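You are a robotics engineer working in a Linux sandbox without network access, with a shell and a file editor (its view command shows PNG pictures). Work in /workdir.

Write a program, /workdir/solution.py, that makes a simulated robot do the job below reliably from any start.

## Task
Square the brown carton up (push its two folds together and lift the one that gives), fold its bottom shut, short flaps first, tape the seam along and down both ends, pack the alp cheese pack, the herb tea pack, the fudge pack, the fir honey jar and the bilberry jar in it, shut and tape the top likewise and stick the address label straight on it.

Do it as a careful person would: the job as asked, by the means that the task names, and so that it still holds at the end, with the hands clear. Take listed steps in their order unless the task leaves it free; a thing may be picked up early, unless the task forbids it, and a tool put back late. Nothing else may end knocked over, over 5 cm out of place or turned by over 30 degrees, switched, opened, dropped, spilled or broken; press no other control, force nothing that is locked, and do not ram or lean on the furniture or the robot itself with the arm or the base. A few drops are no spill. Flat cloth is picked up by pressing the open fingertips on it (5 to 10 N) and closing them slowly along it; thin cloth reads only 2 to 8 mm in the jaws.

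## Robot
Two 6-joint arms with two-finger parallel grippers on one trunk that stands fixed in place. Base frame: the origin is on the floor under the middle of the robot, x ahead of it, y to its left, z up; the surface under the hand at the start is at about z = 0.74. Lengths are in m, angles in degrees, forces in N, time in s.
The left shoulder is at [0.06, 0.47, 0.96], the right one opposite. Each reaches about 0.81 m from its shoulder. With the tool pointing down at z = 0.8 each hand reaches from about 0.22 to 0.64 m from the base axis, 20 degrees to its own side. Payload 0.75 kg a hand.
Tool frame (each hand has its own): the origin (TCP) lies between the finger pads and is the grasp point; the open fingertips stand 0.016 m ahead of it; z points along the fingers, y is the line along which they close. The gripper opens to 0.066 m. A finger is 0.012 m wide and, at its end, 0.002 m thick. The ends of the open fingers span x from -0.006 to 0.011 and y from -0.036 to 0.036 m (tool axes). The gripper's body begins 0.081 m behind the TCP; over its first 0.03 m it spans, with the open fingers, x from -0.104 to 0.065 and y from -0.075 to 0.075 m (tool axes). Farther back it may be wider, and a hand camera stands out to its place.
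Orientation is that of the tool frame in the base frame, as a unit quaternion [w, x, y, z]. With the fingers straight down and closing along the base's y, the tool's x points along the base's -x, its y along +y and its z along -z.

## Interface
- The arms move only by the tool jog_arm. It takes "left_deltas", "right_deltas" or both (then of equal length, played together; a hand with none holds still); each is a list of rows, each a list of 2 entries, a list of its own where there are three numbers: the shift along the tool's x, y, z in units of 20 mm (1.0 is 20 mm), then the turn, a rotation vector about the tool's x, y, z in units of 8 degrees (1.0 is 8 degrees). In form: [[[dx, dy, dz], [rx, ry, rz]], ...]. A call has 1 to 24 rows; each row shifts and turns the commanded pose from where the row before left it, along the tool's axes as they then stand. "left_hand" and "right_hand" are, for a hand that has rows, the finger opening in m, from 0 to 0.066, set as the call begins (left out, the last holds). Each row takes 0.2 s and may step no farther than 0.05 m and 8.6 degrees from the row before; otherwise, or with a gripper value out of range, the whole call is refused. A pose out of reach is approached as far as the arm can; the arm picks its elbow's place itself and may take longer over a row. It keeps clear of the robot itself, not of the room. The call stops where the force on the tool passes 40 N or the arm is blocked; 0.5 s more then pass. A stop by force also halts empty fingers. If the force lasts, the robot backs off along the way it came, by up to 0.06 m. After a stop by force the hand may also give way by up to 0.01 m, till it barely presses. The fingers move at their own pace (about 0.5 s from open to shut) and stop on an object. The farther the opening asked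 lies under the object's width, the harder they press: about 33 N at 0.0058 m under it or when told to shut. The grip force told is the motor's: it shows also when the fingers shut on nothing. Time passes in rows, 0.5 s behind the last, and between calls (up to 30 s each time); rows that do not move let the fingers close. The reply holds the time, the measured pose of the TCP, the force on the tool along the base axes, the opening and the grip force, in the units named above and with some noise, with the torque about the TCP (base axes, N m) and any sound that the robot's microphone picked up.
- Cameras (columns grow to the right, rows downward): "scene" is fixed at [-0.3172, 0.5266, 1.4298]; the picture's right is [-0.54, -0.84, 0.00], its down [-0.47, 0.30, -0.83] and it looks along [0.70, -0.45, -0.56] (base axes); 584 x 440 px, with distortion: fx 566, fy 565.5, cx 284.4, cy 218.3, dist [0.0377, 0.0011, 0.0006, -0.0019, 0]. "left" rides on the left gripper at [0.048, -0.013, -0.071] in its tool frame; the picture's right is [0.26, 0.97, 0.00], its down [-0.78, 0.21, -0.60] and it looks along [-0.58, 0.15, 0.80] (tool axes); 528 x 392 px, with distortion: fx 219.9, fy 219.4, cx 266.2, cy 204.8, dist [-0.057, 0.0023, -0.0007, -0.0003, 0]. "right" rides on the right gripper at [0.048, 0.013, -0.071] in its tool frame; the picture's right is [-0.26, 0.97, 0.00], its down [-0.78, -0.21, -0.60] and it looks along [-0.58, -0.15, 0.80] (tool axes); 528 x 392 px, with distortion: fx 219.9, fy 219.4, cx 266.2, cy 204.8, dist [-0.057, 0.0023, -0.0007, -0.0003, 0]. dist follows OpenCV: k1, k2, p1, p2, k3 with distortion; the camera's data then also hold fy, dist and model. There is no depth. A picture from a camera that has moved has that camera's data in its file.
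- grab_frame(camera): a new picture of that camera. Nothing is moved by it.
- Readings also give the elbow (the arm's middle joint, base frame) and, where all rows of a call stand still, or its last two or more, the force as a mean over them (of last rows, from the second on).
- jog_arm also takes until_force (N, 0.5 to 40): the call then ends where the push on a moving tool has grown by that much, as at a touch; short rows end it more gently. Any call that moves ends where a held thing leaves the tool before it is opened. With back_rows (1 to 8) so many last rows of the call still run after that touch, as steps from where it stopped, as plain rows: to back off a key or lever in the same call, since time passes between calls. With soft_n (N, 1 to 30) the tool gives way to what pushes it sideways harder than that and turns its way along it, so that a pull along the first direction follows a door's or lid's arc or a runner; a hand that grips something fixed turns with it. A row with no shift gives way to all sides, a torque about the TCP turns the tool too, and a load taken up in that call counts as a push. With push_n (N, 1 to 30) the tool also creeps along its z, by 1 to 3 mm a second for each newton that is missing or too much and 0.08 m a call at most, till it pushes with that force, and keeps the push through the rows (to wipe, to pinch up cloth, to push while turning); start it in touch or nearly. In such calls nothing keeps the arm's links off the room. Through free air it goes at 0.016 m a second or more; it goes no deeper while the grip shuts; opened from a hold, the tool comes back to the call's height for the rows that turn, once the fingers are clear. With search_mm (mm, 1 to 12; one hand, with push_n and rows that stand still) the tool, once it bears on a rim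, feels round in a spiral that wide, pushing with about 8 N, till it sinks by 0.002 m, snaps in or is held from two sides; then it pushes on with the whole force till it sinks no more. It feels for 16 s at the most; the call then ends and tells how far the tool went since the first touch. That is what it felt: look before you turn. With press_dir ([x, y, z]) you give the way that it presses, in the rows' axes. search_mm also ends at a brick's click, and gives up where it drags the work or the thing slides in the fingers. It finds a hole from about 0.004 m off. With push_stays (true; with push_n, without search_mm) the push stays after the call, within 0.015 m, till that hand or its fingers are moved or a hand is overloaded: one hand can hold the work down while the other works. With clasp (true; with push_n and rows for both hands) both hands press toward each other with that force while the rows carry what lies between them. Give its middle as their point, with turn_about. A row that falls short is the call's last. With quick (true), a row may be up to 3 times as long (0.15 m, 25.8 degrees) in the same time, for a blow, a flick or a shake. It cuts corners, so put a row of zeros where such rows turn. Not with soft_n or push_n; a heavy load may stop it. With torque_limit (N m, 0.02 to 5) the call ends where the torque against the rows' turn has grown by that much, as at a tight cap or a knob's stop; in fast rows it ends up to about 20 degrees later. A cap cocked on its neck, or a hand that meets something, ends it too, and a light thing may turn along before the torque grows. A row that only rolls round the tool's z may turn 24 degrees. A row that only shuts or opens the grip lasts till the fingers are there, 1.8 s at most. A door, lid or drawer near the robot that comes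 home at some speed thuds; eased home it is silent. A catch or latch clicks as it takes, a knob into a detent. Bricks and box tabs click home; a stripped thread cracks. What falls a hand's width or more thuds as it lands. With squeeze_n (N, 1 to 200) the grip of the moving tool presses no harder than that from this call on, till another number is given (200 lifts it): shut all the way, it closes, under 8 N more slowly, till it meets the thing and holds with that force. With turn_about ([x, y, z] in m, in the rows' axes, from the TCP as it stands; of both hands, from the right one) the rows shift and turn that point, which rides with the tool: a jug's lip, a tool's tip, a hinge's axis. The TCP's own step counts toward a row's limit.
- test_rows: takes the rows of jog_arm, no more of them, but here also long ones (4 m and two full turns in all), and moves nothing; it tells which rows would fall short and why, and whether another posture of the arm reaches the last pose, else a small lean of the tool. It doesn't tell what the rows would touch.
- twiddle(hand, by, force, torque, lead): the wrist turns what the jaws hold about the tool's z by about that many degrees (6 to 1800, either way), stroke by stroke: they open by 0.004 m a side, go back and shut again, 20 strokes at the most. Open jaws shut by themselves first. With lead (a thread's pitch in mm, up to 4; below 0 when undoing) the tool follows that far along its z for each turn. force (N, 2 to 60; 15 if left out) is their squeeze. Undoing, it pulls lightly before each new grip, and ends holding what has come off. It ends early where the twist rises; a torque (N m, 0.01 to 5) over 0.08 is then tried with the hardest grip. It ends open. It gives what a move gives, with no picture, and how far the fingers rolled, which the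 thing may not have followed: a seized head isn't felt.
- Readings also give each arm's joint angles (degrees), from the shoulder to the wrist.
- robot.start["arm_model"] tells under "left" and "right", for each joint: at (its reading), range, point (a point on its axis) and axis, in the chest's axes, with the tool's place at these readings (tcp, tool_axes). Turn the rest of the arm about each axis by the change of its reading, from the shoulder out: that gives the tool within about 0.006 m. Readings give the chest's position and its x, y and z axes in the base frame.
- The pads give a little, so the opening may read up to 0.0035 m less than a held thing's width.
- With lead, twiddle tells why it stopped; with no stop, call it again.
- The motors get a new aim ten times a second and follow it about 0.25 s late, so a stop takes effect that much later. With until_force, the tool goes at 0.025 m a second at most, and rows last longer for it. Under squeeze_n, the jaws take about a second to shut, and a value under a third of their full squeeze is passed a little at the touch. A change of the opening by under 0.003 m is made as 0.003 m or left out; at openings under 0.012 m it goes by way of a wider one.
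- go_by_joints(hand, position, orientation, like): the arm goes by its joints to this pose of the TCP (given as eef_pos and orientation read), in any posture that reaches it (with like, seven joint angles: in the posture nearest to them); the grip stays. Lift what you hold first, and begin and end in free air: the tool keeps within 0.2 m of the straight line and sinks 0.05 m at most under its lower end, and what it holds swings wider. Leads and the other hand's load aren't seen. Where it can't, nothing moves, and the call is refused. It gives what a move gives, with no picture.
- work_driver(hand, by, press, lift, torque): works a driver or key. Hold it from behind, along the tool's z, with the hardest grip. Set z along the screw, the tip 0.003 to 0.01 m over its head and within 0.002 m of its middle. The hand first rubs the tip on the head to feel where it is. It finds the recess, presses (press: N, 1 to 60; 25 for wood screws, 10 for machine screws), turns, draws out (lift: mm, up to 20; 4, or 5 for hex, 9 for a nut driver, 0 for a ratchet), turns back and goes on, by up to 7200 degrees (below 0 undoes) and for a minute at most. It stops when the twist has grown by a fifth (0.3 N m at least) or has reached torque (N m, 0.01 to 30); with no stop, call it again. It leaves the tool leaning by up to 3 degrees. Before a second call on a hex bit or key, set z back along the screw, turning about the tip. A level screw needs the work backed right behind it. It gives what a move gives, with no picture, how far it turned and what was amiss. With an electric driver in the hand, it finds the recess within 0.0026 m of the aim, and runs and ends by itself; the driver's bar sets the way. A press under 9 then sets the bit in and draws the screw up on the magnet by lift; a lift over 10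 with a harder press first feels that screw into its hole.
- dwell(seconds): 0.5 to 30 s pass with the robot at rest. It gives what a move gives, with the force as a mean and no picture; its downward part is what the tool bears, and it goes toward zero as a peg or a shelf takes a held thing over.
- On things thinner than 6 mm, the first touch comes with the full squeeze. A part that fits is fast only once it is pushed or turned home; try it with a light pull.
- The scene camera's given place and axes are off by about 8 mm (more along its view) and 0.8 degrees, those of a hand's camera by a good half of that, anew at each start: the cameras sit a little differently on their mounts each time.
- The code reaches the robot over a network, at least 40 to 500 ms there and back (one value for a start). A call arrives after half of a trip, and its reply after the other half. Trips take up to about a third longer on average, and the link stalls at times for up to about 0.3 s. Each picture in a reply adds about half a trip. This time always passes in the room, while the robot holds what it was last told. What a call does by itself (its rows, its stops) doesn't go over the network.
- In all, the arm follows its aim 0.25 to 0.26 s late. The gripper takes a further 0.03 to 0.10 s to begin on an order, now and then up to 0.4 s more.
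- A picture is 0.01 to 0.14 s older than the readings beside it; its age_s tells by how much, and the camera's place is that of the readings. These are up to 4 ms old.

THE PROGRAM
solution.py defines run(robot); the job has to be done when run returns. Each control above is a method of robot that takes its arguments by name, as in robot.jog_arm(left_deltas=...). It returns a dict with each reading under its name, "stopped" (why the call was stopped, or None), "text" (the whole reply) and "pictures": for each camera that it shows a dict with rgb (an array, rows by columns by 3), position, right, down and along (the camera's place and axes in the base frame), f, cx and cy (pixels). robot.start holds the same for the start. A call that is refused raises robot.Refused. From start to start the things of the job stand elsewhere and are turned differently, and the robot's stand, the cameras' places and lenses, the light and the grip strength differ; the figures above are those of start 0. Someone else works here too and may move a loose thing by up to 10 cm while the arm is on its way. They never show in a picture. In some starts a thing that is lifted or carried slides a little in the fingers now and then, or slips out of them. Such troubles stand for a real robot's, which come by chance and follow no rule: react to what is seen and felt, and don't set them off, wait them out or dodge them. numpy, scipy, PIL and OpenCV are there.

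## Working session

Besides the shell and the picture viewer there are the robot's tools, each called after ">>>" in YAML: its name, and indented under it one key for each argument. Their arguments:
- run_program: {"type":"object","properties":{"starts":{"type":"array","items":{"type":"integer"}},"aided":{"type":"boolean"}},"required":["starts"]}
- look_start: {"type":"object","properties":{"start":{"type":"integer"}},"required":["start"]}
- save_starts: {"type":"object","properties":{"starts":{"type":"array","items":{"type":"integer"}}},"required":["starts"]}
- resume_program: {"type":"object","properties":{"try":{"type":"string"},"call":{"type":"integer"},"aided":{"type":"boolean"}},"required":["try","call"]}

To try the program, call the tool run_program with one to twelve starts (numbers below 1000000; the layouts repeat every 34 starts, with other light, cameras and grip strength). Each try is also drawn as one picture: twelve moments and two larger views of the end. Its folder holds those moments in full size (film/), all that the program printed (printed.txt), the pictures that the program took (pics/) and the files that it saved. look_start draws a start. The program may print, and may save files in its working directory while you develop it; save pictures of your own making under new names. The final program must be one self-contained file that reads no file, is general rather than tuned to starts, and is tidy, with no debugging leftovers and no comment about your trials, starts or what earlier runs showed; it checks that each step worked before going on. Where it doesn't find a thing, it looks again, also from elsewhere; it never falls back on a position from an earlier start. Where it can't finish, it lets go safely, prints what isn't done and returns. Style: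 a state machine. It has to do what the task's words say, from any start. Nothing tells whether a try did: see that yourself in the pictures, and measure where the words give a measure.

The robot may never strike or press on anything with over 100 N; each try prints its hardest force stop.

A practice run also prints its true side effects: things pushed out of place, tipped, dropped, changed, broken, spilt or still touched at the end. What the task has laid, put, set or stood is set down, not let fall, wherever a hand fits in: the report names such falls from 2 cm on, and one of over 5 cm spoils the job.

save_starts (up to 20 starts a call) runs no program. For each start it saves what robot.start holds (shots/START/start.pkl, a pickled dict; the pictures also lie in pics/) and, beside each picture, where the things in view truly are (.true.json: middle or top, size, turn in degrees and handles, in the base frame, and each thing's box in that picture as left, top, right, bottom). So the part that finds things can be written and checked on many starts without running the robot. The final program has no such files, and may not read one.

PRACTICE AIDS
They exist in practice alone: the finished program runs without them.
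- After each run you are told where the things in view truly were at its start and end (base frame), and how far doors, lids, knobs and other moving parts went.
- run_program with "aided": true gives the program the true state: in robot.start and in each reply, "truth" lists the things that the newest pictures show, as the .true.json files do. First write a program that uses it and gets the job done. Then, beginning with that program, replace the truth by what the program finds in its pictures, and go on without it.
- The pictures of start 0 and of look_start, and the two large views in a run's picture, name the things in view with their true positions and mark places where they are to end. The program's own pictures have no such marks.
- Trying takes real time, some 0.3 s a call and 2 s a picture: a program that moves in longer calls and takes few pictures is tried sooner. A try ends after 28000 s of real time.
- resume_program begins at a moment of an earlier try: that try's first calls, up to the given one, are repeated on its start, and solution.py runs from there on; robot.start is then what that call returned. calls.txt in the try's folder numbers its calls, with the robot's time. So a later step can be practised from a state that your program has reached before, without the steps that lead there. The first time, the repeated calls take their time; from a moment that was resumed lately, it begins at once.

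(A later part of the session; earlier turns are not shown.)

```bash
cd /workdir; cat src/xlib.py; cat exp/s1.py; cat tools/dry2.py tools/off.py tools/last.sh
```

```text
import numpy as np, time, pickle, cv2, json
from scipy.spatial.transform import Rotation as Rot
np.set_printoptions(precision=4, suppress=True, linewidth=200)
A=lambda *v: np.array(v,float)
def unit(v): v=np.asarray(v,float); return v/np.linalg.norm(v)
def rot(axis,deg): return Rot.from_rotvec(unit(axis)*np.radians(deg)).as_matrix()
X,Y,Z=np.eye(3)
def frame(z,y):
    z=unit(z); y=np.asarray(y,float); y=unit(y-z*(y@z)); return np.column_stack([np.cross(y,z),y,z])
def frame_x(z,x):
    z=unit(z); x=np.asarray(x,float); x=unit(x-z*(x@z)); return np.column_stack([x,np.cross(z,x),z])
def quatR(q): return Rot.from_quat([q[1],q[2],q[3],q[0]]).as_matrix()
def Rquat(R): q=Rot.from_matrix(R).as_quat(); return [float(q[3]),float(q[0]),float(q[1]),float(q[2])]
DOWN=frame(-Z,Y)
FRIC=A(0.1,0.95,0.48,0.15,0.15,0.1)
KJ=A(160,170,150,70,45,6)
class Bot:
    def __init__(s,robot,dq=None):
        BOT.append(s); s.robot=robot; s.r=robot.start; s.n=0; s.log=[]; s.truth={}; s.T0=time.time()
        s.dq=dq or {'left':np.zeros(6),'right':np.zeros(6)}
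        s.qc={}; s.qt={}; s.dir={}; s.f={h:np.zeros(3) for h in SIDE}; s.at={h:A(0,0,0.016) for h in SIDE}
        s.take(robot.start)
        if 'left_eef_pos' in s.r:
            for h in('left','right'): s.sync(h)
    def resume(s,run,n):
        L=[e for e in pickle.load(open(f'/workdir/runs/{run}/log.pkl','rb')) if e['n']<=n]
        for e in L:
            if 'qc' in e:
                s.qc,s.qt,s.dir=dict(e['qc']),dict(e['qt']),dict(e['dir']); last=e; s.f=dict(e.get('f',s.f))
            for t in (e.get('truth') or e['read'].get('truth') or []): s.truth[t['name']]=t
        s.n=n; s.log=[last]
        if 'left_eef_pos' not in s.r: s.r=last['read']
        if last['read']['stopped']:
            for h in('left','right'): s.sync(h)
        return s
    def take(s,r):
        if 'left_eef_pos' in r: s.r=r
        for t in r.get('truth',[]): s.truth[t['name']]=t
        return r
    def qm(s,h): return ik(h,A(*s.r[h+'_eef_pos']),quatR(s.r[h+'_orientation']),q6(s.r,h))[0]
    def pose(s,h): return fk(h,s.qm(h)+s.dq[h])
    def aim(s,h): return fk(h,s.qt[h])
    def sync(s,h): s.qc[h]=s.qm(h); s.qt[h]=s.qc[h]+s.dq[h]; s.dir[h]=np.zeros(6); s.f[h]=np.zeros(3)
    def force(s,h): return A(*s.r.get(h+'_mean force',s.r[h+'_contact_force']))
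    def show(s,tag='',hands=('left','right')):
        o=f"[{s.n}] {tag}"
        for h in hands:
            p,R=s.pose(h); pc,Rc=s.aim(h)
            o+=f" |{h[0]} p={p.round(3)} e={((p-pc)*1000).round(0)} {np.degrees(Rot.from_matrix(R@Rc.T).as_rotvec()).round(0)} F={s.force(h).round(0)} g={s.r[h+'_finger_gap']}"
        if s.r['stopped']: o+=' STOP'
        for k in s.r:
            if 'sound' in k or 'hear' in k: o+=f' {k}:{s.r[k]}'
        print(' '.join(o.split()).replace('[ ','[').replace('. ',' ').replace('.]',']'))
    def parts(s):
        cur={t['name']:t for t in s.last_truth()}
        print('   ',' '.join(f"{n[13:].replace(' flap','').replace(' bottom','B').replace(' top','T').replace(' wall','W')}={t['now']:.0f}" for n,t in sorted(cur.items()) if 'now' in t), *[cur['brown carton'][k] for k in('centre','yaw','tilt')] if 'brown carton' in cur else '')
    def last_truth(s): return s.r.get('truth',[])
    def pic(s,*cams):
        out=[]
        for c in cams:
            r=s.take(s.robot.grab_frame(camera=c)); s.n+=1
            out.append(r['pictures'][c])
            if 'truth' in r: s.r['truth']=r['truth']
            s.log.append(dict(n=s.n,cam=c,pic=r['pictures'][c],truth=r.get('truth'),read={k:v for k,v in s.r.items() if k not in('pictures','truth')}))
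        return out[0] if len(out)==1 else out
    def save(s): pickle.dump(s.log,open('log.pkl','wb')); print(' '*6000)
    def path(s,way,step=0.03,turn=6.5,hold=0,free=False,F=None,rows=1,**kw):
        """way: {hand:[(p,R),...]} equal lengths"""
        hs=list(way); seq={h:[] for h in hs}; cur={h:s.aim(h) for h in hs}
        for k in range(len(way[hs[0]])):
            n=rows
            for h in hs:
                p,R=way[h][k]; p0,R0=cur[h]
                n=max(n,int(np.ceil(np.linalg.norm(p-p0)/step-1e-6)),int(np.ceil(np.degrees(Rot.from_matrix(R@R0.T).magnitude())/turn-1e-6)))
            for h in hs:
                p,R=way[h][k]; p0,R0=cur[h]; w=Rot.from_matrix(R@R0.T).as_rotvec()
                seq[h]+=[(p0+(p-p0)*i/n,Rot.from_rotvec(w*i/n).as_matrix()@R0) for i in range(1,n+1)]
                cur[h]=(p,R)
        Q={}
        for h in hs:
            q=s.qt[h]; Q[h]=[]
            for i,(p,R) in enumerate(seq[h]+[cur[h]]*hold):
                q,m=ik(h,p,R,q); Q[h].append(q)
                if m<0: raise RuntimeError(f'unreachable {h} row {i}/{len(seq[h])} {p} q={q} m={m}')
        return s.play(Q,free,F=F,ramp=len(Q[hs[0]])-hold,**kw)
    def play(s,Q,free=False,F=None,ramp=1,**kw):
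        hs=list(Q); N=len(Q[hs[0]]); f0=dict(s.f); f1={**s.f,**{h:A(*v) for h,v in (F or {}).items()}}
        for a in range(0,N,24):
            args=dict(kw)
            for h in hs:
                rows=[]; p0,R0=fk(h,s.qc[h])
                for i,q in enumerate(Q[h][a:a+24],a+1):
                    s.f[h]=f0[h]+(f1[h]-f0[h])*min(1,i/ramp); give=np.degrees(jac(h,q).T@np.r_[s.f[h],np.cross(fk(h,q)[1]@s.at[h],s.f[h])]/KJ)
                    s.dir[h]=np.clip(s.dir[h]+np.clip((q-s.qt[h])/0.15,-1,1),-1,1); s.qt[h]=q
                    s.qc[h]=q-s.dq[h]+FRIC*s.dir[h]+give; p,R=fk(h,s.qc[h])
                    rows.append([(R0.T@(p-p0)/0.02).tolist(),(np.degrees(Rot.from_matrix(R0.T@R).as_rotvec())/8).tolist()]); p0,R0=p,R
                args[h+'_deltas']=rows
            s.take(s.robot.jog_arm(**args)); s.n+=1
            s.log.append(dict(n=s.n,qc=dict(s.qc),qt=dict(s.qt),dir=dict(s.dir),f=dict(s.f),read={k:v for k,v in s.r.items() if k not in('pictures',)}))
            short=[f'{k}: {v}' for k,v in s.r.items() if 'out of reach' in k]
            if short: raise RuntimeError(short[0][50:])
            if s.r['stopped']:
                print('stopped:',s.r['stopped'][:90],[s.r[h+'_finger_force'] for h in SIDE])
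                if not getattr(s,'lax',0): raise RuntimeError('stop')
                for h in hs: s.sync(h)
                return False
        if free:
            for h in hs:
                e=s.qm(h)+s.dq[h]-s.qt[h]
                if np.abs(e).max()>4: print('MISMATCH',h,s.qt[h].round(),q6(s.r,h),s.r['text'][:300]); s.qc[h]=ik(h,*fk(h,s.qc[h]),q6(s.r,h))[0]; s.qt[h]=s.qc[h]+s.dq[h]
                else: s.qc[h]=s.qc[h]+0.7*e
        return True
    def jgo(s,goal,hold=1,**kw):
        """joint-space move; goal {hand:q}"""
        n=1
        while True:
            Q={h:[s.qt[h]+(goal[h]-s.qt[h])*i/n for i in range(n+1)] for h in goal}; ok=True
            for h in goal:
                F=[fk(h,q) for q in Q[h]]
                for (p0,R0),(p1,R1) in zip(F,F[1:]): ok&=np.linalg.norm(p1-p0)<0.032 and np.degrees(Rot.from_matrix(R0.T@R1).magnitude())<6.8
                ok&=np.abs(goal[h]-s.qt[h]).max()/n<12
            if ok: break
            n+=1
        return s.play({h:Q[h][1:]+[goal[h]]*hold for h in goal},True,**kw)
    def go(s,h,p,R=None,gap=None,**kw):
        if gap is not None: kw[h+'_hand']=gap
        return s.path({h:[(A(*p),s.aim(h)[1] if R is None else R)]},**kw)
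    def by(s,h,d,**kw): return s.go(h,s.aim(h)[0]+A(*d),**kw)
    def grip(s,h,gap,**kw): return s.go(h,s.aim(h)[0],gap=gap,hold=3,**kw)
    def tipat(s,h): p,R=s.pose(h); return p+0.016*R[:,2]
    def stay(s,**kw): return s.both(s.aim('left'),s.aim('right'),**kw)
    def now(s,n): return s.truth['brown carton '+n]['now']
    def both(s,l,r,**kw): return s.path({'left':[l],'right':[r]},**kw)
def tip(p,R): return A(*p)-0.016*R[:,2],R
DQ1={'left':A(-1.4,-0.4,0.5,3.6,-0.1,-1.7),'right':A(-0.9,0.7,-0.6,2.3,0.4,0.4)}
CAM={'left':(A(0.048,-0.013,-0.071),A(0.26,0.97,0),A(-0.78,0.21,-0.60),A(-0.58,0.15,0.80)),
     'right':(A(0.048,0.013,-0.071),A(-0.26,0.97,0),A(-0.78,-0.21,-0.60),A(-0.58,-0.15,0.80))}
def look_pose(h,eye,target,up):
    """tool pose so that the camera at eye looks at target, with the picture's up along `up`"""
    a=unit(A(*target)-A(*eye)); d=-A(*up); d=unit(d-a*(d@a)); r=np.cross(d,a)
    c,cr,cd,ca=CAM[h]; M=Rot.from_matrix(np.column_stack([unit(cr),unit(cd),unit(ca)])).as_matrix()
    R=np.column_stack([r,d,a])@M.T
    return A(*eye)-R@c,R
SIDE={'left':-1.0,'right':1.0}
L1,L2,L3,BEND=0.30594,0.3,0.2,11.31
LIM=np.array([[-175,175],[-104,70],[2,178],[-175,175],[-105,126],[-175,175]],float)
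def shoulder(h): return A(0.06,-0.47*SIDE[h],0.96)
def Rz(d): c,s=np.cos(np.radians(d)),np.sin(np.radians(d)); return np.array([[c,-s,0],[s,c,0],[0,0,1]])
def Ry(d): c,s=np.cos(np.radians(d)),np.sin(np.radians(d)); return np.array([[c,0,s],[0,1,0],[-s,0,c]])
def Rx(d): c,s=np.cos(np.radians(d)),np.sin(np.radians(d)); return np.array([[1,0,0],[0,c,-s],[0,s,c]])
def fk(h,q,full=False):
    s=SIDE[h]; R1=Rz(s*q[0]); e=shoulder(h)+R1@Ry(q[1]+BEND)[:,2]*L1; R3=R1@Ry(q[1]+q[2]); w=e+R3[:,2]*L2
    R=R3@Rz(s*q[3])@Ry(q[4])@Rz(s*q[5])
    return (w+R[:,2]*L3,R,e,w) if full else (w+R[:,2]*L3,R)
def wrap(a): return (a+180)%360-180
def ik(h,p,R,near=None,flip=None):
    s=SIDE[h]; d=p-L3*R[:,2]-shoulder(h); D=np.linalg.norm(d)
    c=np.clip((D*D-L1*L1-L2*L2)/(2*L1*L2),-1,1); el=np.degrees(np.arccos(c))
    az=np.degrees(np.arctan2(d[1],d[0])); lean=np.degrees(np.arctan2(np.hypot(d[0],d[1]),d[2]))
    a=np.degrees(np.arctan2(L2*np.sin(np.radians(el)),L1+L2*c))
    q2=lean-a-BEND; q3=el+BEND
    M=(Rz(az)@Ry(q2+q3)).T@R
    b=np.degrees(np.arccos(np.clip(M[2,2],-1,1))); a4=np.degrees(np.arctan2(M[1,2],M[0,2])); a6=np.degrees(np.arctan2(M[2,1],-M[2,0]))
    S=[A(s*az,q2,q3,s*a4,b,s*a6),A(s*az,q2,q3,s*wrap(a4+180),-b,s*wrap(a6+180))]
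    if near is not None:
        S=[near+wrap(q-near) for q in S]; q=min(S,key=lambda q:np.abs(q-near).sum())
    else: q=S[flip or 0]
    m=min((q-LIM[:,0]).min(),(LIM[:,1]-q).min(),(0.603-D)*1000)
    return q,m
def q6(r,h): q=r[h+'_joint angles']; return A(q[0],q[1],*q[3:])
def q7(q): return [float(v) for v in (q[0],q[1],0,*q[2:])]
def jac(h,q):
    s=SIDE[h]; p,R,e,w=fk(h,q,True); R1=Rz(s*q[0]); R3=R1@Ry(q[1]+q[2])
    ax=[s*Z,R1[:,1],R1[:,1],s*R3[:,2],(R3@Rz(s*q[3]))[:,1],s*R[:,2]]; pt=[shoulder(h),shoulder(h),e,w,w,w]
    return np.array([np.r_[np.cross(a,p-o),a] for a,o in zip(ax,pt)]).T
def gun_true(b,h='right'):
    t=[t for t in b.last_truth() if t['name']=='red tape gun']
    if not t: return None
    t=t[0]; c=A(*t['centre']); v=c-A(*t['handles'][0]); y=b.pose(h)[1][:,1]*b.gsign
    R=Rot.align_vectors([unit(v),y],[unit((0.094,0.0163,0)),Y],weights=[10,1])[0].as_matrix()
    return c-R@A(-0.141,0.051,0),R
def gun_rel(b,h='right'):
    g=gun_true(b,h)
    if g is None: return None
    p,R=b.pose(h); return R.T@(g[0]-p),R.T@g[1]
def gun_show(b,h='right'):
    g=gun_true(b,h)
    if g: r=gun_rel(b,h); print('    roller',g[0].round(3),'nose',g[1][:,0].round(2),'axis',g[1][:,2].round(2),'in tool',r[0].round(3),'beta',np.degrees(np.arctan2(r[1][2,0],-r[1][0,0]*b.gsign)).round(0))
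def tool_for(rel,p,Rg): R=Rg@rel[1].T; return A(*p)-R@rel[0],R
def lean(T,az,roll=0):
    """tool leaning by T toward azimuth az (where the wrist is), closing axis in the leaning plane"""
    return Rz(az+90)@Rx(T)@Rz(roll)@DOWN
def box_true(b):
    """centre and axes (w: bottom to top, u: to the left wall, v: front to back wall)"""
    T={t['name'][13:]:t for t in b.last_truth() if t['name'].startswith('brown carton')}
    P={'':(0,0,-.08675),'back wall':(0,0,.08675),'left wall':(0,.12175,0),'right wall':(0,-.12175,0)}
    V={'back bottom flap':(-.056,0,.08675),'front bottom flap':(-.056,0,-.08675),'back top flap':(.056,0,.08675),'front top flap':(.056,0,-.08675),
       'left bottom flap':(-.052,.12175,0),'right bottom flap':(-.052,-.12175,0),'left top flap':(.052,.12175,0),'right top flap':(.052,-.12175,0),'back wall':(0,-.12,.085),'left wall':(0,.12,.085)}
    a=[(P[k],T[k]['centre']) for k in P if k in T]+[(V[k],T[k]['pivot']) for k in V if k in T]
    m=np.array([x[0] for x in a]); w=np.array([x[1] for x in a])
    R=Rot.align_vectors(w-w.mean(0),m-m.mean(0))[0].as_matrix()
    return w.mean(0)-R@m.mean(0),R
def box_show(b):
    c,R=box_true(b); print('    box',c.round(3),'w',R[:,0].round(2),'u',R[:,1].round(2),' '.join(f"{t['name'][13:].replace(' flap','').replace(' bottom','B').replace(' top','T').replace(' wall','W')}={t['now']:.0f}" for t in sorted(b.last_truth(),key=lambda t:t['name']) if 'now' in t and abs(t['now'])>0.9))
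def flap_tip(c,B,end,side,th,r,off=0.0,gap=0.002):
    """fingertip place on a flap. end: -1 bottom, +1 top; side: outward unit vector in box axes"""
    side=A(*side); long_=abs(side[2])>0.5; up=end*X
    H=up*(0.056 if long_ else 0.052)+side*(0.08675 if long_ else 0.12175); t=np.radians(th)
    d=-np.sin(t)*side+np.cos(t)*up; n=np.cos(t)*side+np.sin(t)*up
    return c+B@(H+r*d+(gap+0.007*abs(np.cos(t)))*n+off*(Y if long_ else Z))
def gun_pose(t,g):
    """gun axes for travel along t, tilted by g toward t"""
    up=np.cos(np.radians(g))*Z+np.sin(np.radians(g))*t; y=-(np.cos(np.radians(g))*t-np.sin(np.radians(g))*Z)
    return np.column_stack([-up,y,np.cross(-up,y)])

def vhand(h,c,B,pitch,up,back=0.0,al=35.6,w=0.066,wc=0.02):
    """hand with a box corner in its open jaws; up: +1 camera toward the box's top"""
    s=-SIDE[h]; ca,sa=np.cos(np.radians(al)),np.sin(np.radians(al)); d=s*A(0,ca,sa); e=s*A(0,sa,-ca)
    p=A(wc,0,0)+s*A(0,0.1235,0.0885)-d*(ca*sa*w-back)+e*w*(ca*ca-sa*sa)/2
    R=frame_x(-d,up*X); R=rot(np.cross(d,X),pitch)@R
    return tip(c+B@p,B@R)
def solve(h,poses,flip):
    q=ik(h,*poses[0],flip=flip)[0]; Q=[]; M=[]
    for p,R in poses:
        q,m=ik(h,p,R,q); Q.append(q); M.append(min(m,abs(q[4])-5))
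    return np.array(Q),min(M)
def turn_path(c0,B0,sgn,mid,az_mid,c1,az1,pitch=35):
    d0=B0@unit((0,0.1235,0.0885)); az0=np.degrees(np.arctan2(d0[1],d0[0])); out=[]
    for k in np.linspace(0,1,6): out.append((c0+(mid-c0)*A(k*k,k*k,k),Rz((az_mid-az0)*k*k)@B0,-pitch*(1-0.5*k)))
    Bm=out[-1][1]; d=Rz(az_mid)@X
    for t in np.arange(6,181,6): out.append((mid,rot(d,sgn*t)@Bm,-0.5*pitch*np.cos(np.radians(t))))
    Be=out[-1][1]
    for k in np.linspace(0,1,7)[1:]: j=1-(1-k)**2; out.append((mid+(c1-mid)*A(j,j,k),Rz((az1-az_mid)*j)@Be,pitch*(0.5+0.5*k)))
    return out

BOT=[]
def run(robot):
    try: main(robot)
    except Exception as e:
        import traceback; print('EXC',repr(e)[:200],[f.lineno for f in traceback.extract_tb(e.__traceback__)])
    BOT[0].save()
SURVEY=[(90,14,128,-104,63,-80),(81,-3,118,-69,50,-117),(73,2,128,-50,52,11),(70,0,114,-16,56,21),(15,0,106,6,97,0),(11,2,107,-22,80,-89),(25,38,62,15,105,-79),(38,29,54,31,87,115),(14,25,84,57,78,101),(8,25,107,83,65,94),(0,19,83,33,86,72)]
def main(robot):
    b=Body(robot); blocks=[Block.spanning((-1,-1,0),(1,1,0.85)),Block.spanning((0.57,-0.35,0),(1,0.35,0.95)),Block.spanning((0.63,-0.35,0),(1,0.35,1.07))]
    for k,q in enumerate(SURVEY):
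        b.travel({a:vec(*q) for a in b.arms},blocks)
        print(k,robot.n,b.reply['time'],*[(a.read-a.aim).round(1) for a in b.arms])
        for a in b.arms: robot.grab_frame(camera=a.name)
        if k in(5,): robot.grab_frame(camera='scene')
import sys,pickle,runpy,numpy as np,os,time
from scipy.spatial.transform import Rotation as Rot
os.chdir('/workdir/tmp'); G=runpy.run_path('/workdir/solution.py')
class R:
    Refused=ValueError
    def __init__(s,st): s.start=pickle.load(open(f'/workdir/shots/{st}/start.pkl','rb')); s.r=dict(s.start); s.r['stopped']=None
    def jog_arm(s,**k):
        r=dict(s.r)
        for h in('left','right'):
            p=np.array(r[h+'_eef_pos']); w,x,y,z=r[h+'_orientation']; M=Rot.from_quat([x,y,z,w]).as_matrix()
            for d,w in k.get(h+'_deltas',[]):
                assert np.linalg.norm(d)*.02<=0.05 and np.linalg.norm(w)*8<=8.6,(d,w)
                p=p+M@np.array(d)*.02; M=M@Rot.from_rotvec(np.radians(np.array(w)*8)).as_matrix()
            r[h+'_eef_pos']=p; r[h+'_orientation']=np.roll(Rot.from_matrix(M).as_quat(),1)
        r['time']+=0.8+0.2*len(k.get('left_deltas') or k.get('right_deltas')); s.r=r; return r
    def grab_frame(s,camera): return {'pictures':{camera:None}}
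for st in sys.argv[1:]: G['run'](R(st))
"""offline access to a run's pictures"""
import sys,glob,json,pickle,time,os
exec(''.join(open(f).read() for f in sorted(glob.glob('/workdir/src/p[0-9]_*.py'))))
np.set_printoptions(precision=3,suppress=True,linewidth=220)
def rawpic(f):
    d=json.load(open(f[:-4]+'.json')); d['rgb']=cv2.imread(f)[...,::-1].copy(); return d
class Rig:
    def __init__(s,run):
        s.dir=f'/workdir/runs/{run}'; s.shots=pickle.load(open(s.dir+'/shots.pkl','rb'))
        files=sorted((f for f in glob.glob(s.dir+'/pics/*.png') if not os.path.basename(f).startswith('000_')),key=lambda f:int(os.path.basename(f).split('_')[0]))
        s.files=files[len(files)-len(s.shots):]
        s.arms=[Arm('left'),Arm('right')]; s.cams=[Camera('left',s.arms[0]),Camera('right',s.arms[1]),Camera('scene')]
        s.truth={t['name']:t for e in s.shots for t in e['truth'] or []}
    def view(s,k):
        e=s.shots[k]
        for a,q,l in zip(s.arms,e['read'],e['load']): a.read=q; a.load=l
        v=View([c for c in s.cams if c.name==e['cam']][0],rawpic(s.files[k]),s.arms,e['gap']); v.truth={t['name']:t for t in e['truth'] or []}; v.n=e['n']; return v
def flat_true(T):
    c=T['brown carton']; a=c['yaw']+90; return np.r_[(vec(*c['centre'])-0.085*heading(a+90))[:2],a]
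def draw(v,shapes,colour=None,col=(255,0,255)):
    im=v.rgb[...,::-1].copy()
    if colour: im=(im*(0.35+0.65*v.likeness(colour)[...,None])).astype(np.uint8)
    im[(v.open==0)&(np.indices(v.open.shape).sum(0)%4==0)]=(160,60,0)
    for sh in shapes:
        f,p,w=rim_marks(sh,0.006); loc=placed(np.linalg.inv(v.frame()),sh); P=np.einsum('nk,nkj->nj',p,loc[f]); u=v.pixels(P)
        ok=(P[:,2]>0.02)&(first_hit(loc,v.rays(u))>P[:,2]-0.006)
        for x,y in u[ok]:
            if 0<=x<im.shape[1]-1 and 0<=y<im.shape[0]-1: cv2.circle(im,(int(round(x*8)),int(round(y*8))),7,col,-1,cv2.LINE_AA,3)
    return im
def sheet(ims,cols,scale=0.6,name='/workdir/tmp/m.png'):
    w,h=int(528*scale),int(392*scale); ims=[cv2.resize(i,(w,h),interpolation=cv2.INTER_AREA) for i in ims]; ims+=[ims[0]*0]*(-len(ims)%cols)
    cv2.imwrite(name,np.vstack([np.hstack(ims[i:i+cols]) for i in range(0,len(ims),cols)]))
#!/bin/bash
# usage: last.sh [cols scale pattern]  prints log of newest run; montage of pics
cd /workdir; d=$(ls -dt runs/* | head -1); echo $d; grep -v '^\s*$' $d/printed.txt | cut -c1-260
if [ -n "$1" ]; then python3 tools/montage.py $1 $2 tmp/m.png $(ls $d/pics/*${3}*.png | grep -v '/000_' | tail -${4:-40}); fi
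```

```bash
cd /workdir; for f in e8 e10 e13; do echo "#### $f"; cat exp/$f.py; done
```

```text
#### e8
def lean(T,az,roll=0):
    """tool leaning by T toward azimuth az (where the wrist is), closing axis in the leaning plane"""
    return Rz(az+90)@Rx(T)@Rz(roll)@DOWN
def run(robot):
    b=Bot(robot,DQ1)
    xl,xr=0.415,0.378
    RL=Rx(-22)@DOWN; RR=lean(26,-105)
    b.both(tip((xl,0.213,0.79),RL),tip((xr,-0.213,0.79),RR),left_hand=0.0,right_hand=0.0,hold=1,free=True)
    b.both(tip((xl,0.213,0.737),RL),tip((xr,-0.213,0.737),RR),hold=2,step=0.01); zl,zr=b.tipat('left')[2],b.tipat('right')[2]; b.show('table'); print(zl,zr)
    dz=0.0065
    b.both(tip((xl,0.213,zl),RL),tip((xr,-0.213,zr+dz),RR),hold=2,step=0.003)
    b.both(tip((xl,0.207,zl),RL),tip((xr,-0.207,zr+dz),RR),hold=2,rows=4,F={'left':(0,-7,-3),'right':(0,7,0)}); b.show('in'); b.pic('scene')
    print('heights',(b.tipat('left')[2]-zl).round(4),(b.tipat('right')[2]-zr).round(4))
    b.go('right',*tip((xr,-0.206,zr+dz+0.025),RR),hold=1,step=0.006)
    for f in(11,14,17,20,23,26,29):
        b.stay(rows=2,hold=2,F={'left':(0,-f,-3),'right':(0,f,0)}); print(f,b.force('left'),b.force('right'),b.now('left wall'))
        if b.now('left wall')>3: break
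    def at(th,y0,x,dx):
        t=np.radians(th)
        L=tip((x,y0+0.002,zl),Rx(-np.interp(th,[30,70],[22,42]))@DOWN)
        R=tip((x+dx,y0-0.24-0.17*np.cos(t)-0.002*np.cos(t/2),0.7435+0.17*np.sin(t)+0.002*np.sin(t/2)),lean(np.interp(th,[30,90],[26,45]),np.interp(th,[30,90],[-105,-120])))
        return L,R
    for th,y0,x,f in[(15,0.205,xl,10),(30,0.205,xl,7),(45,0.18,0.41,6),(60,0.15,0.40,5),(72,0.12,0.39,5),(84,0.11,0.39,5)]:
        a=np.radians(th*0.41)
        b.both(*at(th,y0,x,xr-xl),step=0.012,hold=1,F={'left':(0,-f,-2),'right':(0,f*np.cos(a),-f*np.sin(a))}); b.show(th); b.parts()
    b.stay(rows=3,F={'left':(0,0,0),'right':(0,2,-7)}); b.show('down'); b.pic('scene'); b.parts()
    b.path({'left':[tip((0.39,0.2,0.87),b.aim('left')[1]),(A(0.3,0.3,1.0),Rx(-42)@DOWN)]}); b.pic('left'); b.parts()
    for th in(100,115,130,140,150):
        b.go('right',*at(th,0.11,0.39,xr-xl)[1],step=0.012,hold=1,F={'right':(0,np.interp(th,[90,130],[2,0]),-6)}); b.show(th,['right']); b.parts()
    b.pic('left','scene')
    for th in(135,120,105,90):
        b.go('right',*at(th,0.11,0.39,xr-xl)[1],step=0.012,hold=1,F={'right':(0,0,-2 if th>110 else 0)}); b.show(th,['right']); b.parts()
    b.by('right',(0,-0.04,0.04),step=0.008,hold=3); b.pic('left','scene'); b.parts()
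    b.stay(hold=20); b.parts()
    b.save()
#### e10
def run(robot):
    b=Bot(robot,DQ1).resume('016_start1',32); b.pic('left','right','scene'); c,B=box_true(b); box_show(b)
    Rg=Rz(-24)@frame(X,-Z); pg=A(-0.128,0.0,0.0868)
    def hand(c,B,back=0,up=0): R=B@Rg; return c+B@pg-back*R[:,2]+up*Z,R
    b.jgo({'right':ik('right',A(0.3,-0.35,1.05),DOWN)[0]})
    q=ik('left',*hand(c,B,0.05,0.12),b.qt['left'])[0]; print(q,b.qt['left'])
    b.jgo({'left':np.r_[20,-15,110,b.qt['left'][3:]]}); b.jgo({'left':np.r_[20,-15,110,q[3:]]}); b.jgo({'left':np.r_[q[0],-15,110,q[3:]]})
    b.jgo({'left':q},left_hand=0.04); b.pic('scene'); box_show(b)
    b.go('left',*hand(c,B,0.05),hold=1); b.go('left',*hand(c,B),step=0.015,hold=1); b.show(); b.pic('left')
    b.grip('left',0); b.show('pinch',['left'])
    def at(x,y,pitch,yaw,clear):
        t=np.radians(pitch); return hand(A(x,y,0.74+clear+0.1415*np.sin(t)+0.0885*np.cos(t)),Rz(yaw)@Ry(pitch))
    for a in((0.395,0.02,15,-4,0.01),(0.39,0.01,40,5,0.025),(0.38,-0.01,65,25,0.04),(0.37,-0.04,85,50,0.03),(0.35,-0.08,90,62,0.02)):
        b.go('left',*at(*a),step=0.015,turn=4,hold=1); b.pic('scene'); b.show(a,['left']); box_show(b)
    b.go('left',*at(0.35,-0.08,90,62,0.009),step=0.005,hold=2); b.pic('scene'); box_show(b)
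    b.grip('left',0.03); p,R=b.aim('left'); b.go('left',p-0.06*R[:,2]+0.02*Z,step=0.015); b.pic('left','scene'); box_show(b)
    c,B=box_true(b); u=B[:,1]
    if abs(b.now('back wall')-90)>6: return b.save()
    S={'left':1,'right':-1}
    Rt={'left':frame_x(-Z-u*0.3,u),'right':frame_x(-Z+B[:,2]*0.2,u)}; off={'left':0,'right':0.025}
    f=lambda th,r=0.06,gap=0.002,up=0:[tip(flap_tip(c,B,-1,S[h]*Y,th,r,off[h],gap)+up*Z,Rt[h]) for h in S]
    b.jgo({h:ik(h,*p)[0] for h,p in zip(S,f(0,0.075,0.02,0.04))},left_hand=0,right_hand=0)
    b.both(*f(0,0.075,0.015),hold=1); b.pic('scene')
    def arc(ths,**k): b.path({h:[f(t)[i] for t in ths] for i,h in enumerate(S)},step=0.012,**k)
    arc((10,30,50,70,90),hold=2); b.pic('scene'); b.show(90); box_show(b)
    for top in(105,120,133):
        arc((90,top),hold=2); b.pic('scene'); b.show(top); box_show(b)
        arc((100,80,60,45),hold=3); b.pic('scene'); box_show(b)
    b.both(*f(45,up=0.06),hold=2); b.pic('left','right','scene'); box_show(b)
    b.save()
#### e13
def run(robot):
    b=Bot(robot,DQ1).resume('023_start1',102); b.gsign=-1
    u=Rz(153)@X; b.both((b.aim('left')[0]+0.07*Z+0.02*u,rot(np.cross(Z,u),25)@b.aim('left')[1]),(b.aim('right')[0]+0.07*Z,b.aim('right')[1]))
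    b.pic('scene','left','right'); c,B=box_true(b); u,v=B[:,1],B[:,2]
    def st(t): print(t,b.force('left').round(0),b.force('right').round(0),end=''); box_show(b)
    RL=lambda a:frame(-Z-u*0.55-v*np.tan(np.radians(a)),v); RR=frame(-Z+v*0.8,v)
    def L(th,r=0.06,gap=0.002,up=0):
        R=RL(np.interp(th,[30,90],[25,0])); return tip(flap_tip(c,B,-1,Z,th,r,np.interp(th,[45,90],[0.03,0.08]),gap)+up*Z-0.027*R[:,1],R)
    def Rr(th,r=0.065,gap=0.002,up=0): return tip(flap_tip(c,B,-1,-Z,th,r,np.interp(th,[35,70],[0.03,-0.03]),gap)+up*Z,RR)
    b.jgo({'left':ik('left',*L(0,0.07,0.02,0.07),b.qt['left'])[0],'right':ik('right',*Rr(0,0.075,0.02,0.07),b.qt['right'])[0]},left_hand=0.052)
    b.both(L(0,0.06,0.015),Rr(0,0.07,0.015),hold=1); st('pre')
    for th in(10,20,35,50,65,80,90):
        n=lambda s:np.cos(np.radians(th))*s*v+np.sin(np.radians(th))*Z; f=1+th/12
        b.both(L(th),Rr(th),step=0.01,hold=1,F={'left':-f*n(1),'right':-f*n(-1)}); st(th)
    b.pic('scene','left','right'); b.show(); b.stay(hold=15); st('wait')
    p,R=b.aim('right'); b.path({'left':[b.aim('left')],'right':[(p+0.02*Z,R)]},rows=5,F={'left':(0,0,-17),'right':(0,0,0)},hold=2); st('left alone'); b.show()
    b.by('right',(0,-0.1,0.08)); b.pic('scene','left','right'); st('alone')
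    G=Rz(5.5); hc=A(0.34,-0.318,0.769); R=G@Rz(180)@DOWN; g=hc+G@A(0.04,0,-0.004)
    q=ik('right',g+0.15*Z,R)[0]; print(q)
    b.jgo({'right':q},right_hand=0.05); b.go('right',g,hold=2,step=0.015); b.grip('right',0)
    b.path({'right':[(g+d,R) for d in(A(0.003,0,0.03),A(0.02,0,0.09),A(0.04,0,0.15),A(0.04,0,0.27))]},step=0.015,hold=2); b.pic('right','scene','left'); gun_show(b); st('gun')
    b.save()
```

```bash
cd /workdir; for f in e14 e15 e16 e17 e18 tapelib; do echo "#### $f"; cat exp/$f.py; done
```

```text
#### e14
def run(robot):
    b=Bot(robot,DQ1).resume('026_start1',128); b.gsign=-1
    b.go('left',b.aim('left')[0]+A(0.022,-0.008,0.004),F={'left':(0,0,-10)},rows=4,hold=2); b.show()
    b.pic('scene','left','right'); c,B=box_true(b); box_show(b); t=unit(B[:,1]*A(1,1,0)); c=A(c[0],c[1],0.941); l=np.cross(Z,t)
    g,R=b.aim('right')
    b.path({'right':[(g+d,R) for d in(A(0.003,0,0.03),A(0.02,0,0.09),A(0.04,0,0.15),A(0.04,0,0.27))]},step=0.015,hold=2); gun_show(b)
    b.stay(hold=15); gun_show(b); rel=gun_rel(b)
    cor=np.zeros(3)
    def at(s,z,g): return tool_for(rel,c+s*t+z*Z+cor,gun_pose(t,g))
    def where(): d=gun_true(b)[0]-c; return A(d@t,d@l,d[2])
    def st(tag):
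        g=gun_true(b); r=gun_rel(b); cc,BB=box_true(b); d=g[0]-cc
        print(tag,'n',b.n,'s,lat,z',A(d@BB[:,1],d@BB[:,2],g[0][2]-0.941).round(3),'axis',(BB.T@g[1][:,2]).round(2),'rel',r[0].round(3),'F',(b.force('right')@np.column_stack([t,l,Z])).round(0),b.force('left').round(0),'box',cc.round(3),b.now('back bottom flap'),b.now('front bottom flap'),b.r['stopped'] or '')
    b.at['right']=rel[0]
    b.path({'right':[(A(0.42,-0.33,1.05),Rz(-60)@R),(A(0.43,-0.33,1.05),Rz(-118)@R),tool_for(rel,(0.49,-0.24,0.89),gun_pose(t,0))]},hold=2,free=True); b.pic('right','scene'); rel=gun_rel(b); st('ready')
    for k in range(2):
        b.go('right',*at(-0.15,-0.045,0),hold=2,step=0.015); st('near'); e=A(-0.15,0,-0.045)-where(); cor+=e[1]*l+e[2]*Z+e[0]*t
    b.pic('scene')
    b.go('right',*at(-0.136,-0.045,0),hold=5,rows=5,F={'right':3*t}); st('wall')
    b.go('right',*at(-0.136,-0.005,0),hold=1,step=0.005); st('up'); b.pic('scene','left')
    for a,g in((30,3),(60,6),(90,10)):
        n=-np.cos(np.radians(a))*t+np.sin(np.radians(a))*Z
        b.go('right',*at(-0.1235-0.0125*np.cos(np.radians(a)),0.004+0.0125*np.sin(np.radians(a)),g),rows=3,F={'right':-n*(3+a/45)}); st(a)
    for s,g in((-0.08,15),(-0.03,15),(0.01,15)):
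        b.go('right',*at(s,0.0125,g),step=0.006,hold=1); st(s); cor-=0.7*where()[1]*l
    b.pic('scene','left','right')
    b.save()
#### e15
def run(robot):
    b=Bot(robot,DQ1).resume('028_start1',154); k=T(b); t=k.t; k.st('start')
    b.by('left',0.015*Z,rows=5,F={'left':(0,0,0)},hold=3); k.st('left off')
    b.go('left',*look_pose('left',(0.2,0.17,1.0),(0.27,-0.04,0.92),-Z),hold=1); b.pic('left'); k.st('left away')
    for s,g in((0.06,25),(0.12,38)):
        b.go('right',*k.at(s,0.0125,g),step=0.006,hold=1,F={'right':-3*Z}); k.st(s)
    b.pic('left')
    for a,g in((60,44),(30,50),(0,55)):
        n=np.cos(np.radians(a))*t+np.sin(np.radians(a))*Z
        b.go('right',*k.at(0.1235+0.0125*np.cos(np.radians(a)),0.004+0.0125*np.sin(np.radians(a)),g),rows=3,hold=1,F={'right':-n*(0.5+a/45)}); k.st(a)
    b.pic('left')
    b.go('right',*k.at(0.136,-0.03,55),step=0.005,hold=1); k.st('down'); b.pic('left','scene')
    b.save()
#### e16
def run(robot):
    b=Bot(robot,DQ1).resume('029_start1',159); k=T(b); t=k.t; k.st('start')
    R=lean(42,80,0); p=k.c-0.0*t-0.066*k.l
    q=ik('left',*tip(p+0.05*Z-0.03*k.l,R),b.qt['left'])[0]; print(q,b.qt['left'])
    b.jgo({'left':ik('left',*tip(p+0.08*Z-0.1*k.l,R),q)[0]},left_hand=0); b.go('left',*tip(p+0.01*Z,R),hold=1)
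    b.go('left',*tip(p+0.002*Z,R),rows=5,hold=2,F={'left':(0,0,-12)}); k.st('held'); b.show(); b.pic('scene')
    for s,g in((0.06,25),(0.12,38)):
        b.go('right',*k.at(s,0.0125,g),step=0.006,hold=1,F={'right':-3*Z}); k.st(s)
    for a,g in((60,44),(30,50),(0,55)):
        n=np.cos(np.radians(a))*t+np.sin(np.radians(a))*Z
        b.go('right',*k.at(0.1235+0.0125*np.cos(np.radians(a)),0.004+0.0125*np.sin(np.radians(a)),g),rows=3,hold=1,F={'right':-n*3}); k.st(a)
    for z,f in((-0.01,3),(-0.02,4),(-0.03,5),(-0.04,5),(-0.05,5),(-0.06,5),(-0.075,5)):
        b.go('right',*k.at(0.136,z,55),step=0.005,hold=1,F={'right':-t*f}); k.st(z)
    b.pic('left','scene')
    for s in(0.145,0.16,0.175):
        b.go('right',*k.at(s,-0.07,55),step=0.005,hold=1,F={'right':(0,0,0)}); k.st(s)
    b.go('right',*k.at(0.17,0.04,50),hold=1); k.st('up');b.go('right',*k.at(-0.05,0.08,20),hold=1); k.st('up'); b.pic('scene')
    b.save()
#### e17
def run(robot):
    b=Bot(robot,DQ1).resume('030_start1',167); k=T(b); t=k.t; k.rel=(A(0.142,0.033,0.145),k.rel[1]); k.st('start')
    for s,z,g,f in((0.128,0.0125,42,0),(0.136,0.010,45,0),(0.14,0.003,48,0),(0.138,-0.005,50,1),(0.136,-0.012,52,2),(0.136,-0.02,52,3),(0.136,-0.03,52,3),(0.136,-0.04,52,3),(0.136,-0.05,52,3),(0.136,-0.06,52,3),(0.136,-0.075,52,3)):
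        b.go('right',*k.at(s,z,g),step=0.004,hold=1,F={'right':-t*f-(3*Z if z>0 else 0)}); k.st((s,z))
    for s in(0.14,0.16):
        b.go('right',*k.at(s,-0.07,52),step=0.005,hold=1,F={'right':(0,0,0)}); k.st(s)
    b.go('right',*k.at(0.16,0.04,50),hold=1); k.st('up');b.go('right',*k.at(-0.05,0.08,20),hold=1); k.st('up')
    b.by('left',(0,0.02,0.06),F={'left':(0,0,0)})
    b.jgo({'left':ik('left',*look_pose('left',(0.17,0.1,1.0),(0.25,-0.04,0.9),-Z),b.qt['left'])[0]}); b.pic('scene','left')
    b.save()
#### e18
def run(robot):
    b=Bot(robot,DQ1).resume('031_start1',176); k=T(b); t=k.t; k.rel=(A(0.140,0.033,0.147),k.rel[1]); k.st('start')
    for z,g,f in((-0.03,52,6),(-0.01,52,6),(-0.045,52,6),(-0.045,52,9),(-0.01,52,9),(-0.01,70,6),(-0.045,70,6)):
        b.go('right',*k.at(0.136,z,g),step=0.004,rows=3,hold=1,F={'right':-t*f}); k.st((z,g,f))
    b.go('right',*k.at(0.15,-0.04,60),step=0.005,hold=1,F={'right':(0,0,0)})
    b.go('right',*k.at(0.15,0.04,50),hold=1); k.st('up')
    for g in(0,-20,-35):
        b.go('right',*k.at(0.0,0.04,g),hold=1,F={'right':(0,0,0)}); k.st('up')
        b.go('right',*k.at(0.0,0.0125,g),step=0.005,hold=1,F={'right':-5*Z}); k.st(('down',g))
        b.go('right',*k.at(0.07,0.0125,g),step=0.006,hold=1); k.st(('along',g))
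        b.go('right',*k.at(0.06,0.04,g),hold=1,F={'right':(0,0,0)})
    b.pic('scene')
    b.path({'right':[k.at(-0.1,0.08,0),(A(0.43,-0.36,1.05),Rz(-112)@DOWN@Rz(180)),(A(0.35,-0.4,1.0),Rz(-60)@DOWN@Rz(180)),(A(0.3,-0.36,0.9),DOWN@Rz(180))]}); b.grip('right',0.066); k.st('dropped')
    b.jgo({'right':ik('right',A(0.3,-0.4,1.05),DOWN)[0]})
    b.jgo({'right':ik('right',*look_pose('right',(0.53,-0.27,1.0),(0.47,-0.14,0.86),Z),b.qt['right'])[0]}); b.pic('right')
    b.save()
#### tapelib
class T:
    def __init__(s,b,top=0.941):
        s.b=b; b.gsign=-1; b.pic('scene','right'); c,B=box_true(b); s.t=unit(B[:,1]*A(1,1,0)); s.c=A(c[0],c[1],top); s.l=np.cross(Z,s.t)
        r=gun_rel(b); s.rel=(A(r[0][0],0.033,r[0][2]),r[1]); b.at['right']=s.rel[0]; s.cor=np.zeros(3)
    def at(s,a,z,g,lat=0): return tool_for(s.rel,s.c+a*s.t+z*Z+lat*s.l+s.cor,gun_pose(s.t,g))
    def st(s,tag):
        b=s.b; g=gun_true(b); r=gun_rel(b); cc,BB=box_true(b); d=g[0]-cc
        print(tag,'n',b.n,'s,lat,z',A(d@BB[:,1],d@BB[:,2],g[0][2]-s.c[2]).round(3),'g',np.degrees(np.arcsin(-g[1][:,0]@s.t)).round(),'rel',r[0].round(3),'F',(b.force('right')@np.column_stack([s.t,s.l,Z])).round(0),'box',cc.round(3),BB[:,0].round(2),b.now('back bottom flap'),b.now('front bottom flap'),b.r['stopped'] or '',*[f'{k}:{v}' for k,v in b.r.items() if 'sound' in k or 'hear' in k])
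```

```bash
cd /workdir; for f in e19 e20 e21 e22 e23 e24 e25; do echo "#### $f"; cat exp/$f.py; done; ls runs | tr '\n' ' '
```

```text
#### e19
def run(robot):
    b=Bot(robot,DQ1); b.n=209
    b.by('left',(0,0.02,0.08),step=0.015)
    b.jgo({'right':ik('right',A(0.3,-0.4,1.05),DOWN)[0],'left':ik('left',A(0.3,0.6,1.0),DOWN)[0]})
    b.jgo({'right':ik('right',*look_pose('right',(0.53,-0.29,1.03),(0.47,-0.14,0.83),Z),b.qt['right'])[0]}); b.pic('right','scene')
    b.save()
#### e20
def main(robot):
    b=Bot(robot,DQ1).resume('034_start1',214); b.pic('scene','right'); c,B=box_true(b); box_show(b)
    UP={'left':1,'right':1}; FL={'left':0,'right':0}; AL={'left':52,'right':45}
    hand=lambda h,c,B,p,back=0: vhand(h,c,B,p,UP[h],back,AL[h])
    b.jgo({'right':ik('right',A(0.4,-0.42,1.1),DOWN)[0]})
    pre={h:ik(h,hand(h,c,B,-35,0.06)[0]+0.06*Z,hand(h,c,B,-35)[1],flip=FL[h])[0] for h in SIDE}
    b.jgo({'left':np.r_[30,-5,100,pre['left'][3:]],'right':np.r_[0,0,80,pre['right'][3:]]},left_hand=0.05,right_hand=0.05)
    b.jgo(pre); b.both(*[hand(h,c,B,-35,0.02) for h in SIDE],hold=1); b.pic('scene','left','right'); box_show(b)
    def F(B,f): d=B@unit((0,0.1235,0.0885)); return {'left':-f*d,'right':f*d}
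    b.both(*[hand(h,c,B,-35) for h in SIDE],rows=8,hold=2,F=F(B,7)); b.show('clasp'); box_show(b)
    P=turn_path(c,B,1,A(0.37,-0.03,0.97),90,A(0.37,-0.02,0.806),90)
    for a,e in((1,2),(2,6),(6,16),(16,26),(26,36),(36,41),(41,42)):
        b.path({h:[hand(h,*p) for p in P[a:e]] for h in SIDE},step=0.015,F=F(P[e-1][1],7),hold=1); b.pic('scene'); c,B=box_true(b); print(e,(c-P[e-1][0]).round(3),np.degrees(Rot.from_matrix(B@P[e-1][1].T).as_rotvec()).round(),b.force('left').round(),b.force('right').round())
    c,B,p=P[-1]; c=c-0.007*Z
    b.both(*[hand(h,c,B,p) for h in SIDE],rows=4,hold=2); b.both(*[hand(h,c,B,p,0.01) for h in SIDE],rows=6,F=F(B,0)); b.both(*[hand(h,c,B,p,0.06) for h in SIDE]); b.pic('scene','left','right'); box_show(b)
#### e21
def main(robot):
    b=Bot(robot,DQ1).resume('037_start1',224); b.pic('scene','right','left'); c,B=box_true(b)
    AL={'left':52,'right':45}
    hand=lambda h,c,B,p,back=0: vhand(h,c,B,p,1,back,AL[h])
    def F(B,f): d=B@unit((0,0.1235,0.0885)); return {'left':-f*d,'right':f*d}
    b.stay(hold=3,left_hand=0.066,right_hand=0.066)
    b.both(*[hand(h,c,B,-35) for h in SIDE],rows=10,hold=2,F=F(B,13))
    P=turn_path(c,B,1,A(0.37,-0.03,0.97),90,A(0.37,-0.02,0.804),90)
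    for a,e in((1,6),(6,21),(21,36),(36,42)):
        b.path({h:[hand(h,*p) for p in P[a:e]] for h in SIDE},step=0.015,F=F(P[a][1],13),hold=1); b.pic('scene'); c,B=box_true(b); print(e,(c-P[e-1][0]).round(3),np.degrees(Rot.from_matrix(B@P[e-1][1].T).as_rotvec()).round(),b.force('left').round(),b.force('right').round(),[b.r[h+'_finger_force'] for h in SIDE])
    b.lax=1; c,B,p=P[-1]; c=c-0.007*Z
    b.both(*[hand(h,c,B,p) for h in SIDE],rows=4,hold=2); b.both(*[hand(h,c,B,p,0.005) for h in SIDE],rows=6,F=F(B,0)); b.both(*[hand(h,c,B,p,0.06) for h in SIDE]); b.pic('scene','left','right'); box_show(b)
    c,B=box_true(b); b.lax=0
    b.path({h:[(b.aim(h)[0]+0.12*Z+0.03*Y*-SIDE[h],b.aim(h)[1])] for h in SIDE})
    def pinch(c,B,up=0): return c+B@A(0.11+up,0.12175,0),frame(-Z,B[:,1])
    q=ik('left',*pinch(c,B,0.08),flip=0)[0]; b.jgo({'left':q,'right':ik('right',A(0.3,-0.3,1.05),DOWN)[0]},left_hand=0.04)
    b.go('left',*pinch(c,B),hold=1,step=0.015); b.grip('left',0)
    az=np.degrees(np.arctan2(B[1,1],B[0,1])); c1=A(0.375,-0.03,c[2])
    b.path({'left':[pinch(c+(c1-c)*k,Rz((140-az)*k)@B,0.002) for k in np.linspace(0.1,1,10)]},hold=2); b.grip('left',0.04); b.by('left',0.08*Z); b.pic('scene','left','right'); box_show(b)
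    c,B=box_true(b); u,v=B[:,1],B[:,2]; print(v)
    sd={'left':-1,'right':1}; Rt={'left':frame(-Z-0.5*u,-v),'right':frame(-Z,v)}
    def f(th,up=0,r=0.06): return [tip(flap_tip(c,B,1,sd[h]*Z,th,r,0.0,-0.016)+up*Z,Rt[h]) for h in SIDE]
    b.jgo({h:ik(h,*p,flip=0)[0] for h,p in zip(SIDE,f(10,0.08))},left_hand=0,right_hand=0); b.both(*f(10),hold=1)
    for top in(-40,-80):
        b.path({h:[f(t)[i] for t in (-10,-40,top)] for i,h in enumerate(SIDE)},step=0.015,hold=15); b.pic('scene'); box_show(b); print(b.force('left').round(),b.force('right').round())
        b.path({h:[f(t)[i] for t in (-40,-10,10)] for i,h in enumerate(SIDE)},step=0.015,hold=2); b.pic('scene'); box_show(b)
    b.both(*f(10,0.08)); b.pic('scene','left','right')
#### e22
def main(robot):
    b=Bot(robot,DQ1).resume('039_start1',268)
    p=A(0.33,0.12,1.1)
    b.jgo({'left':ik('left',p,DOWN,flip=0)[0],'right':ik('right',*look_pose('right',(0.33,-0.12,1.17),(0.33,0.12,1.13),-Z),flip=0)[0]},left_hand=0.066,right_hand=0.066,hold=2); b.pic('right')
    b.go('left',p,Rz(-90)@DOWN,hold=2); b.pic('right')
    pickle.dump([b.pose('left'),b.pose('right')],open('poses.pkl','wb'))
#### e23
def main(robot):
    b=Bot(robot,DQ1).resume('039_start1',268)
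    b.jgo({'left':ik('left',A(0.3,0.3,1.1),DOWN,flip=0)[0],'right':ik('right',A(0.3,-0.3,1.1),DOWN,flip=0)[0]},left_hand=0.066,right_hand=0.066)
    for eye,at,up in(((0.3,-0.45,0.99),(0.39,-0.45,0.8),-X),((0.39,-0.28,0.9),(0.39,-0.45,0.8),-Z),((0.48,-0.24,1.06),(0.75,0,0.87),-Z)):
        q,m=ik('right',*look_pose('right',eye,at,up),flip=0); print(q,m)
        b.jgo({'right':q},hold=2); b.pic('right')
        print([(t['name'],{k:v for k,v in t.items() if k not in('name','box')}) for t in b.last_truth() if 'label' in t['name']])
#### e24
def lab(b,tag):
    t=[t for t in b.last_truth() if t['name']=='address label']
    print(tag,b.n,[[v for k,v in x.items() if k not in('name','box')] for x in t],'tip',b.tipat('right').round(3),b.force('right').round(),b.r['right_finger_gap'],b.r.get('heard'))
def main(robot):
    b=Bot(robot,DQ1).resume('034_start1',214)
    def tool(az,pitch,sg=1): return Rz(az)@Ry(pitch)@frame(X,sg*Z)
    e=A(0.347,-0.431,0.815); az=-65; d0=Rz(az)@X
    R=max((tool(az,35,s) for s in(1,-1)),key=lambda R:-abs(ik('right',*tip(e,R),flip=0)[0][5]))
    b.jgo({'right':ik('right',A(0.3,-0.4,1.05),DOWN,flip=0)[0]})
    q,m=ik('right',*tip(e-0.03*d0+0.1*Z,R),flip=0); print(q,m)
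    b.jgo({'right':q},right_hand=0.03); b.go('right',*tip(e-0.035*d0,R),hold=1); b.pic('right'); lab(b,'pre')
    b.go('right',*tip(e,R),step=0.008,hold=1); b.pic('right'); lab(b,'in')
    b.grip('right',0); b.pic('right'); lab(b,'shut'); b.lax=1
    for d in((0,0,0.01),(0.003,0,0.025),(0.01,0,0.045),(0.025,0,0.07),(0.04,0,0.1),(0.04,0,0.16)):
        b.go('right',*tip(e+A(*d),R),step=0.006,hold=1); b.pic('right'); lab(b,d)
    b.pic('scene')
#### e25
def lab(b,tag):
    t=[t for t in b.last_truth() if t['name']=='address label']
    print(tag,b.n,[[v for k,v in x.items() if k not in('name','box','size')] for x in t],'tip',b.tipat('right').round(3),b.force('right').round(),b.force('left').round(),b.r['right_finger_gap'],b.r.get('heard'))
def main(robot):
    b=Bot(robot,DQ1).resume('042_start1',235); b.pic('scene'); c,B=box_true(b); box_show(b)
    u=unit(B[:,1]*A(1,1,0)); l=np.cross(Z,u); azu=np.degrees(np.arctan2(u[1],u[0])); c=A(c[0],c[1],0.941); print(azu)
    sg=np.sign(b.aim('right')[1][2,1])
    def tool(az,pitch): return Rz(az)@Ry(pitch)@frame(X,sg*Z)
    m=c+0.04*l; e=m-0.046*u+0.019*l; R=tool(azu-65,20); print('want',m)
    q,mm=ik('right',*tip(e+0.09*Z,R),flip=0); print(q,mm,b.qt['right'])
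    b.by('right',0.08*Z)
    ql=ik('left',*look_pose('left',(0.27,0.08,1.09),m,-Z),flip=0); print(ql)
    b.jgo({'right':q,'left':ql[0]},left_hand=0.066); b.pic('left','scene'); lab(b,'above'); b.lax=1
    for z in(0.06,0.04,0.025,0.012,0.006):
        b.go('right',*tip(e+z*Z,R),step=0.006,hold=1); b.pic('left'); lab(b,z)
    RL=lean(35,90); p=m+0.035*u
    b.jgo({'left':ik('left',*tip(p+0.06*Z,RL),flip=0)[0]},left_hand=0); b.go('left',*tip(p+0.003*Z,RL),step=0.01,hold=2,F={'left':(0,0,-8)}); b.pic('scene'); lab(b,'pressed')
    b.grip('right',0.012); b.pic('right'); lab(b,'open')
    for k in(0.015,0.03,0.06):
        b.go('right',*tip(e+0.008*Z-k*unit(R[:,2]*A(1,1,0)),R),step=0.005,hold=1); b.pic('right'); lab(b,k)
    b.go('right',*tip(e+0.05*Z-0.1*unit(R[:,2]*A(1,1,0)),R))
    b.go('left',*tip(p+0.06*Z,RL),rows=6,F={'left':(0,0,0)}); b.jgo({'left':ql[0]},left_hand=0.066); b.pic('left','scene'); lab(b,'end')
003_start1 004_start1 005_start1 006_start1 006_start3 006_start6 007_start1 008_start1 009_start1 010_start1 011_start1 012_start1 013_start1 014_start1 015_start1 016_start1 017_start1 018_start1 019_start1 020_start1 021_start1 022_start1 023_start1 024_start1 025_start1 026_start1 027_start1 028_start1 029_start1 030_start1 031_start1 032_start1 033_start1 034_start1 035_start1 036_start1 037_start1 038_start1 039_start1 040_start1 041_start1 042_start1 043_start1 044_start0 044_start13 044_start19 044_start20 044_start21 044_start26 044_start4 044_start8 
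```

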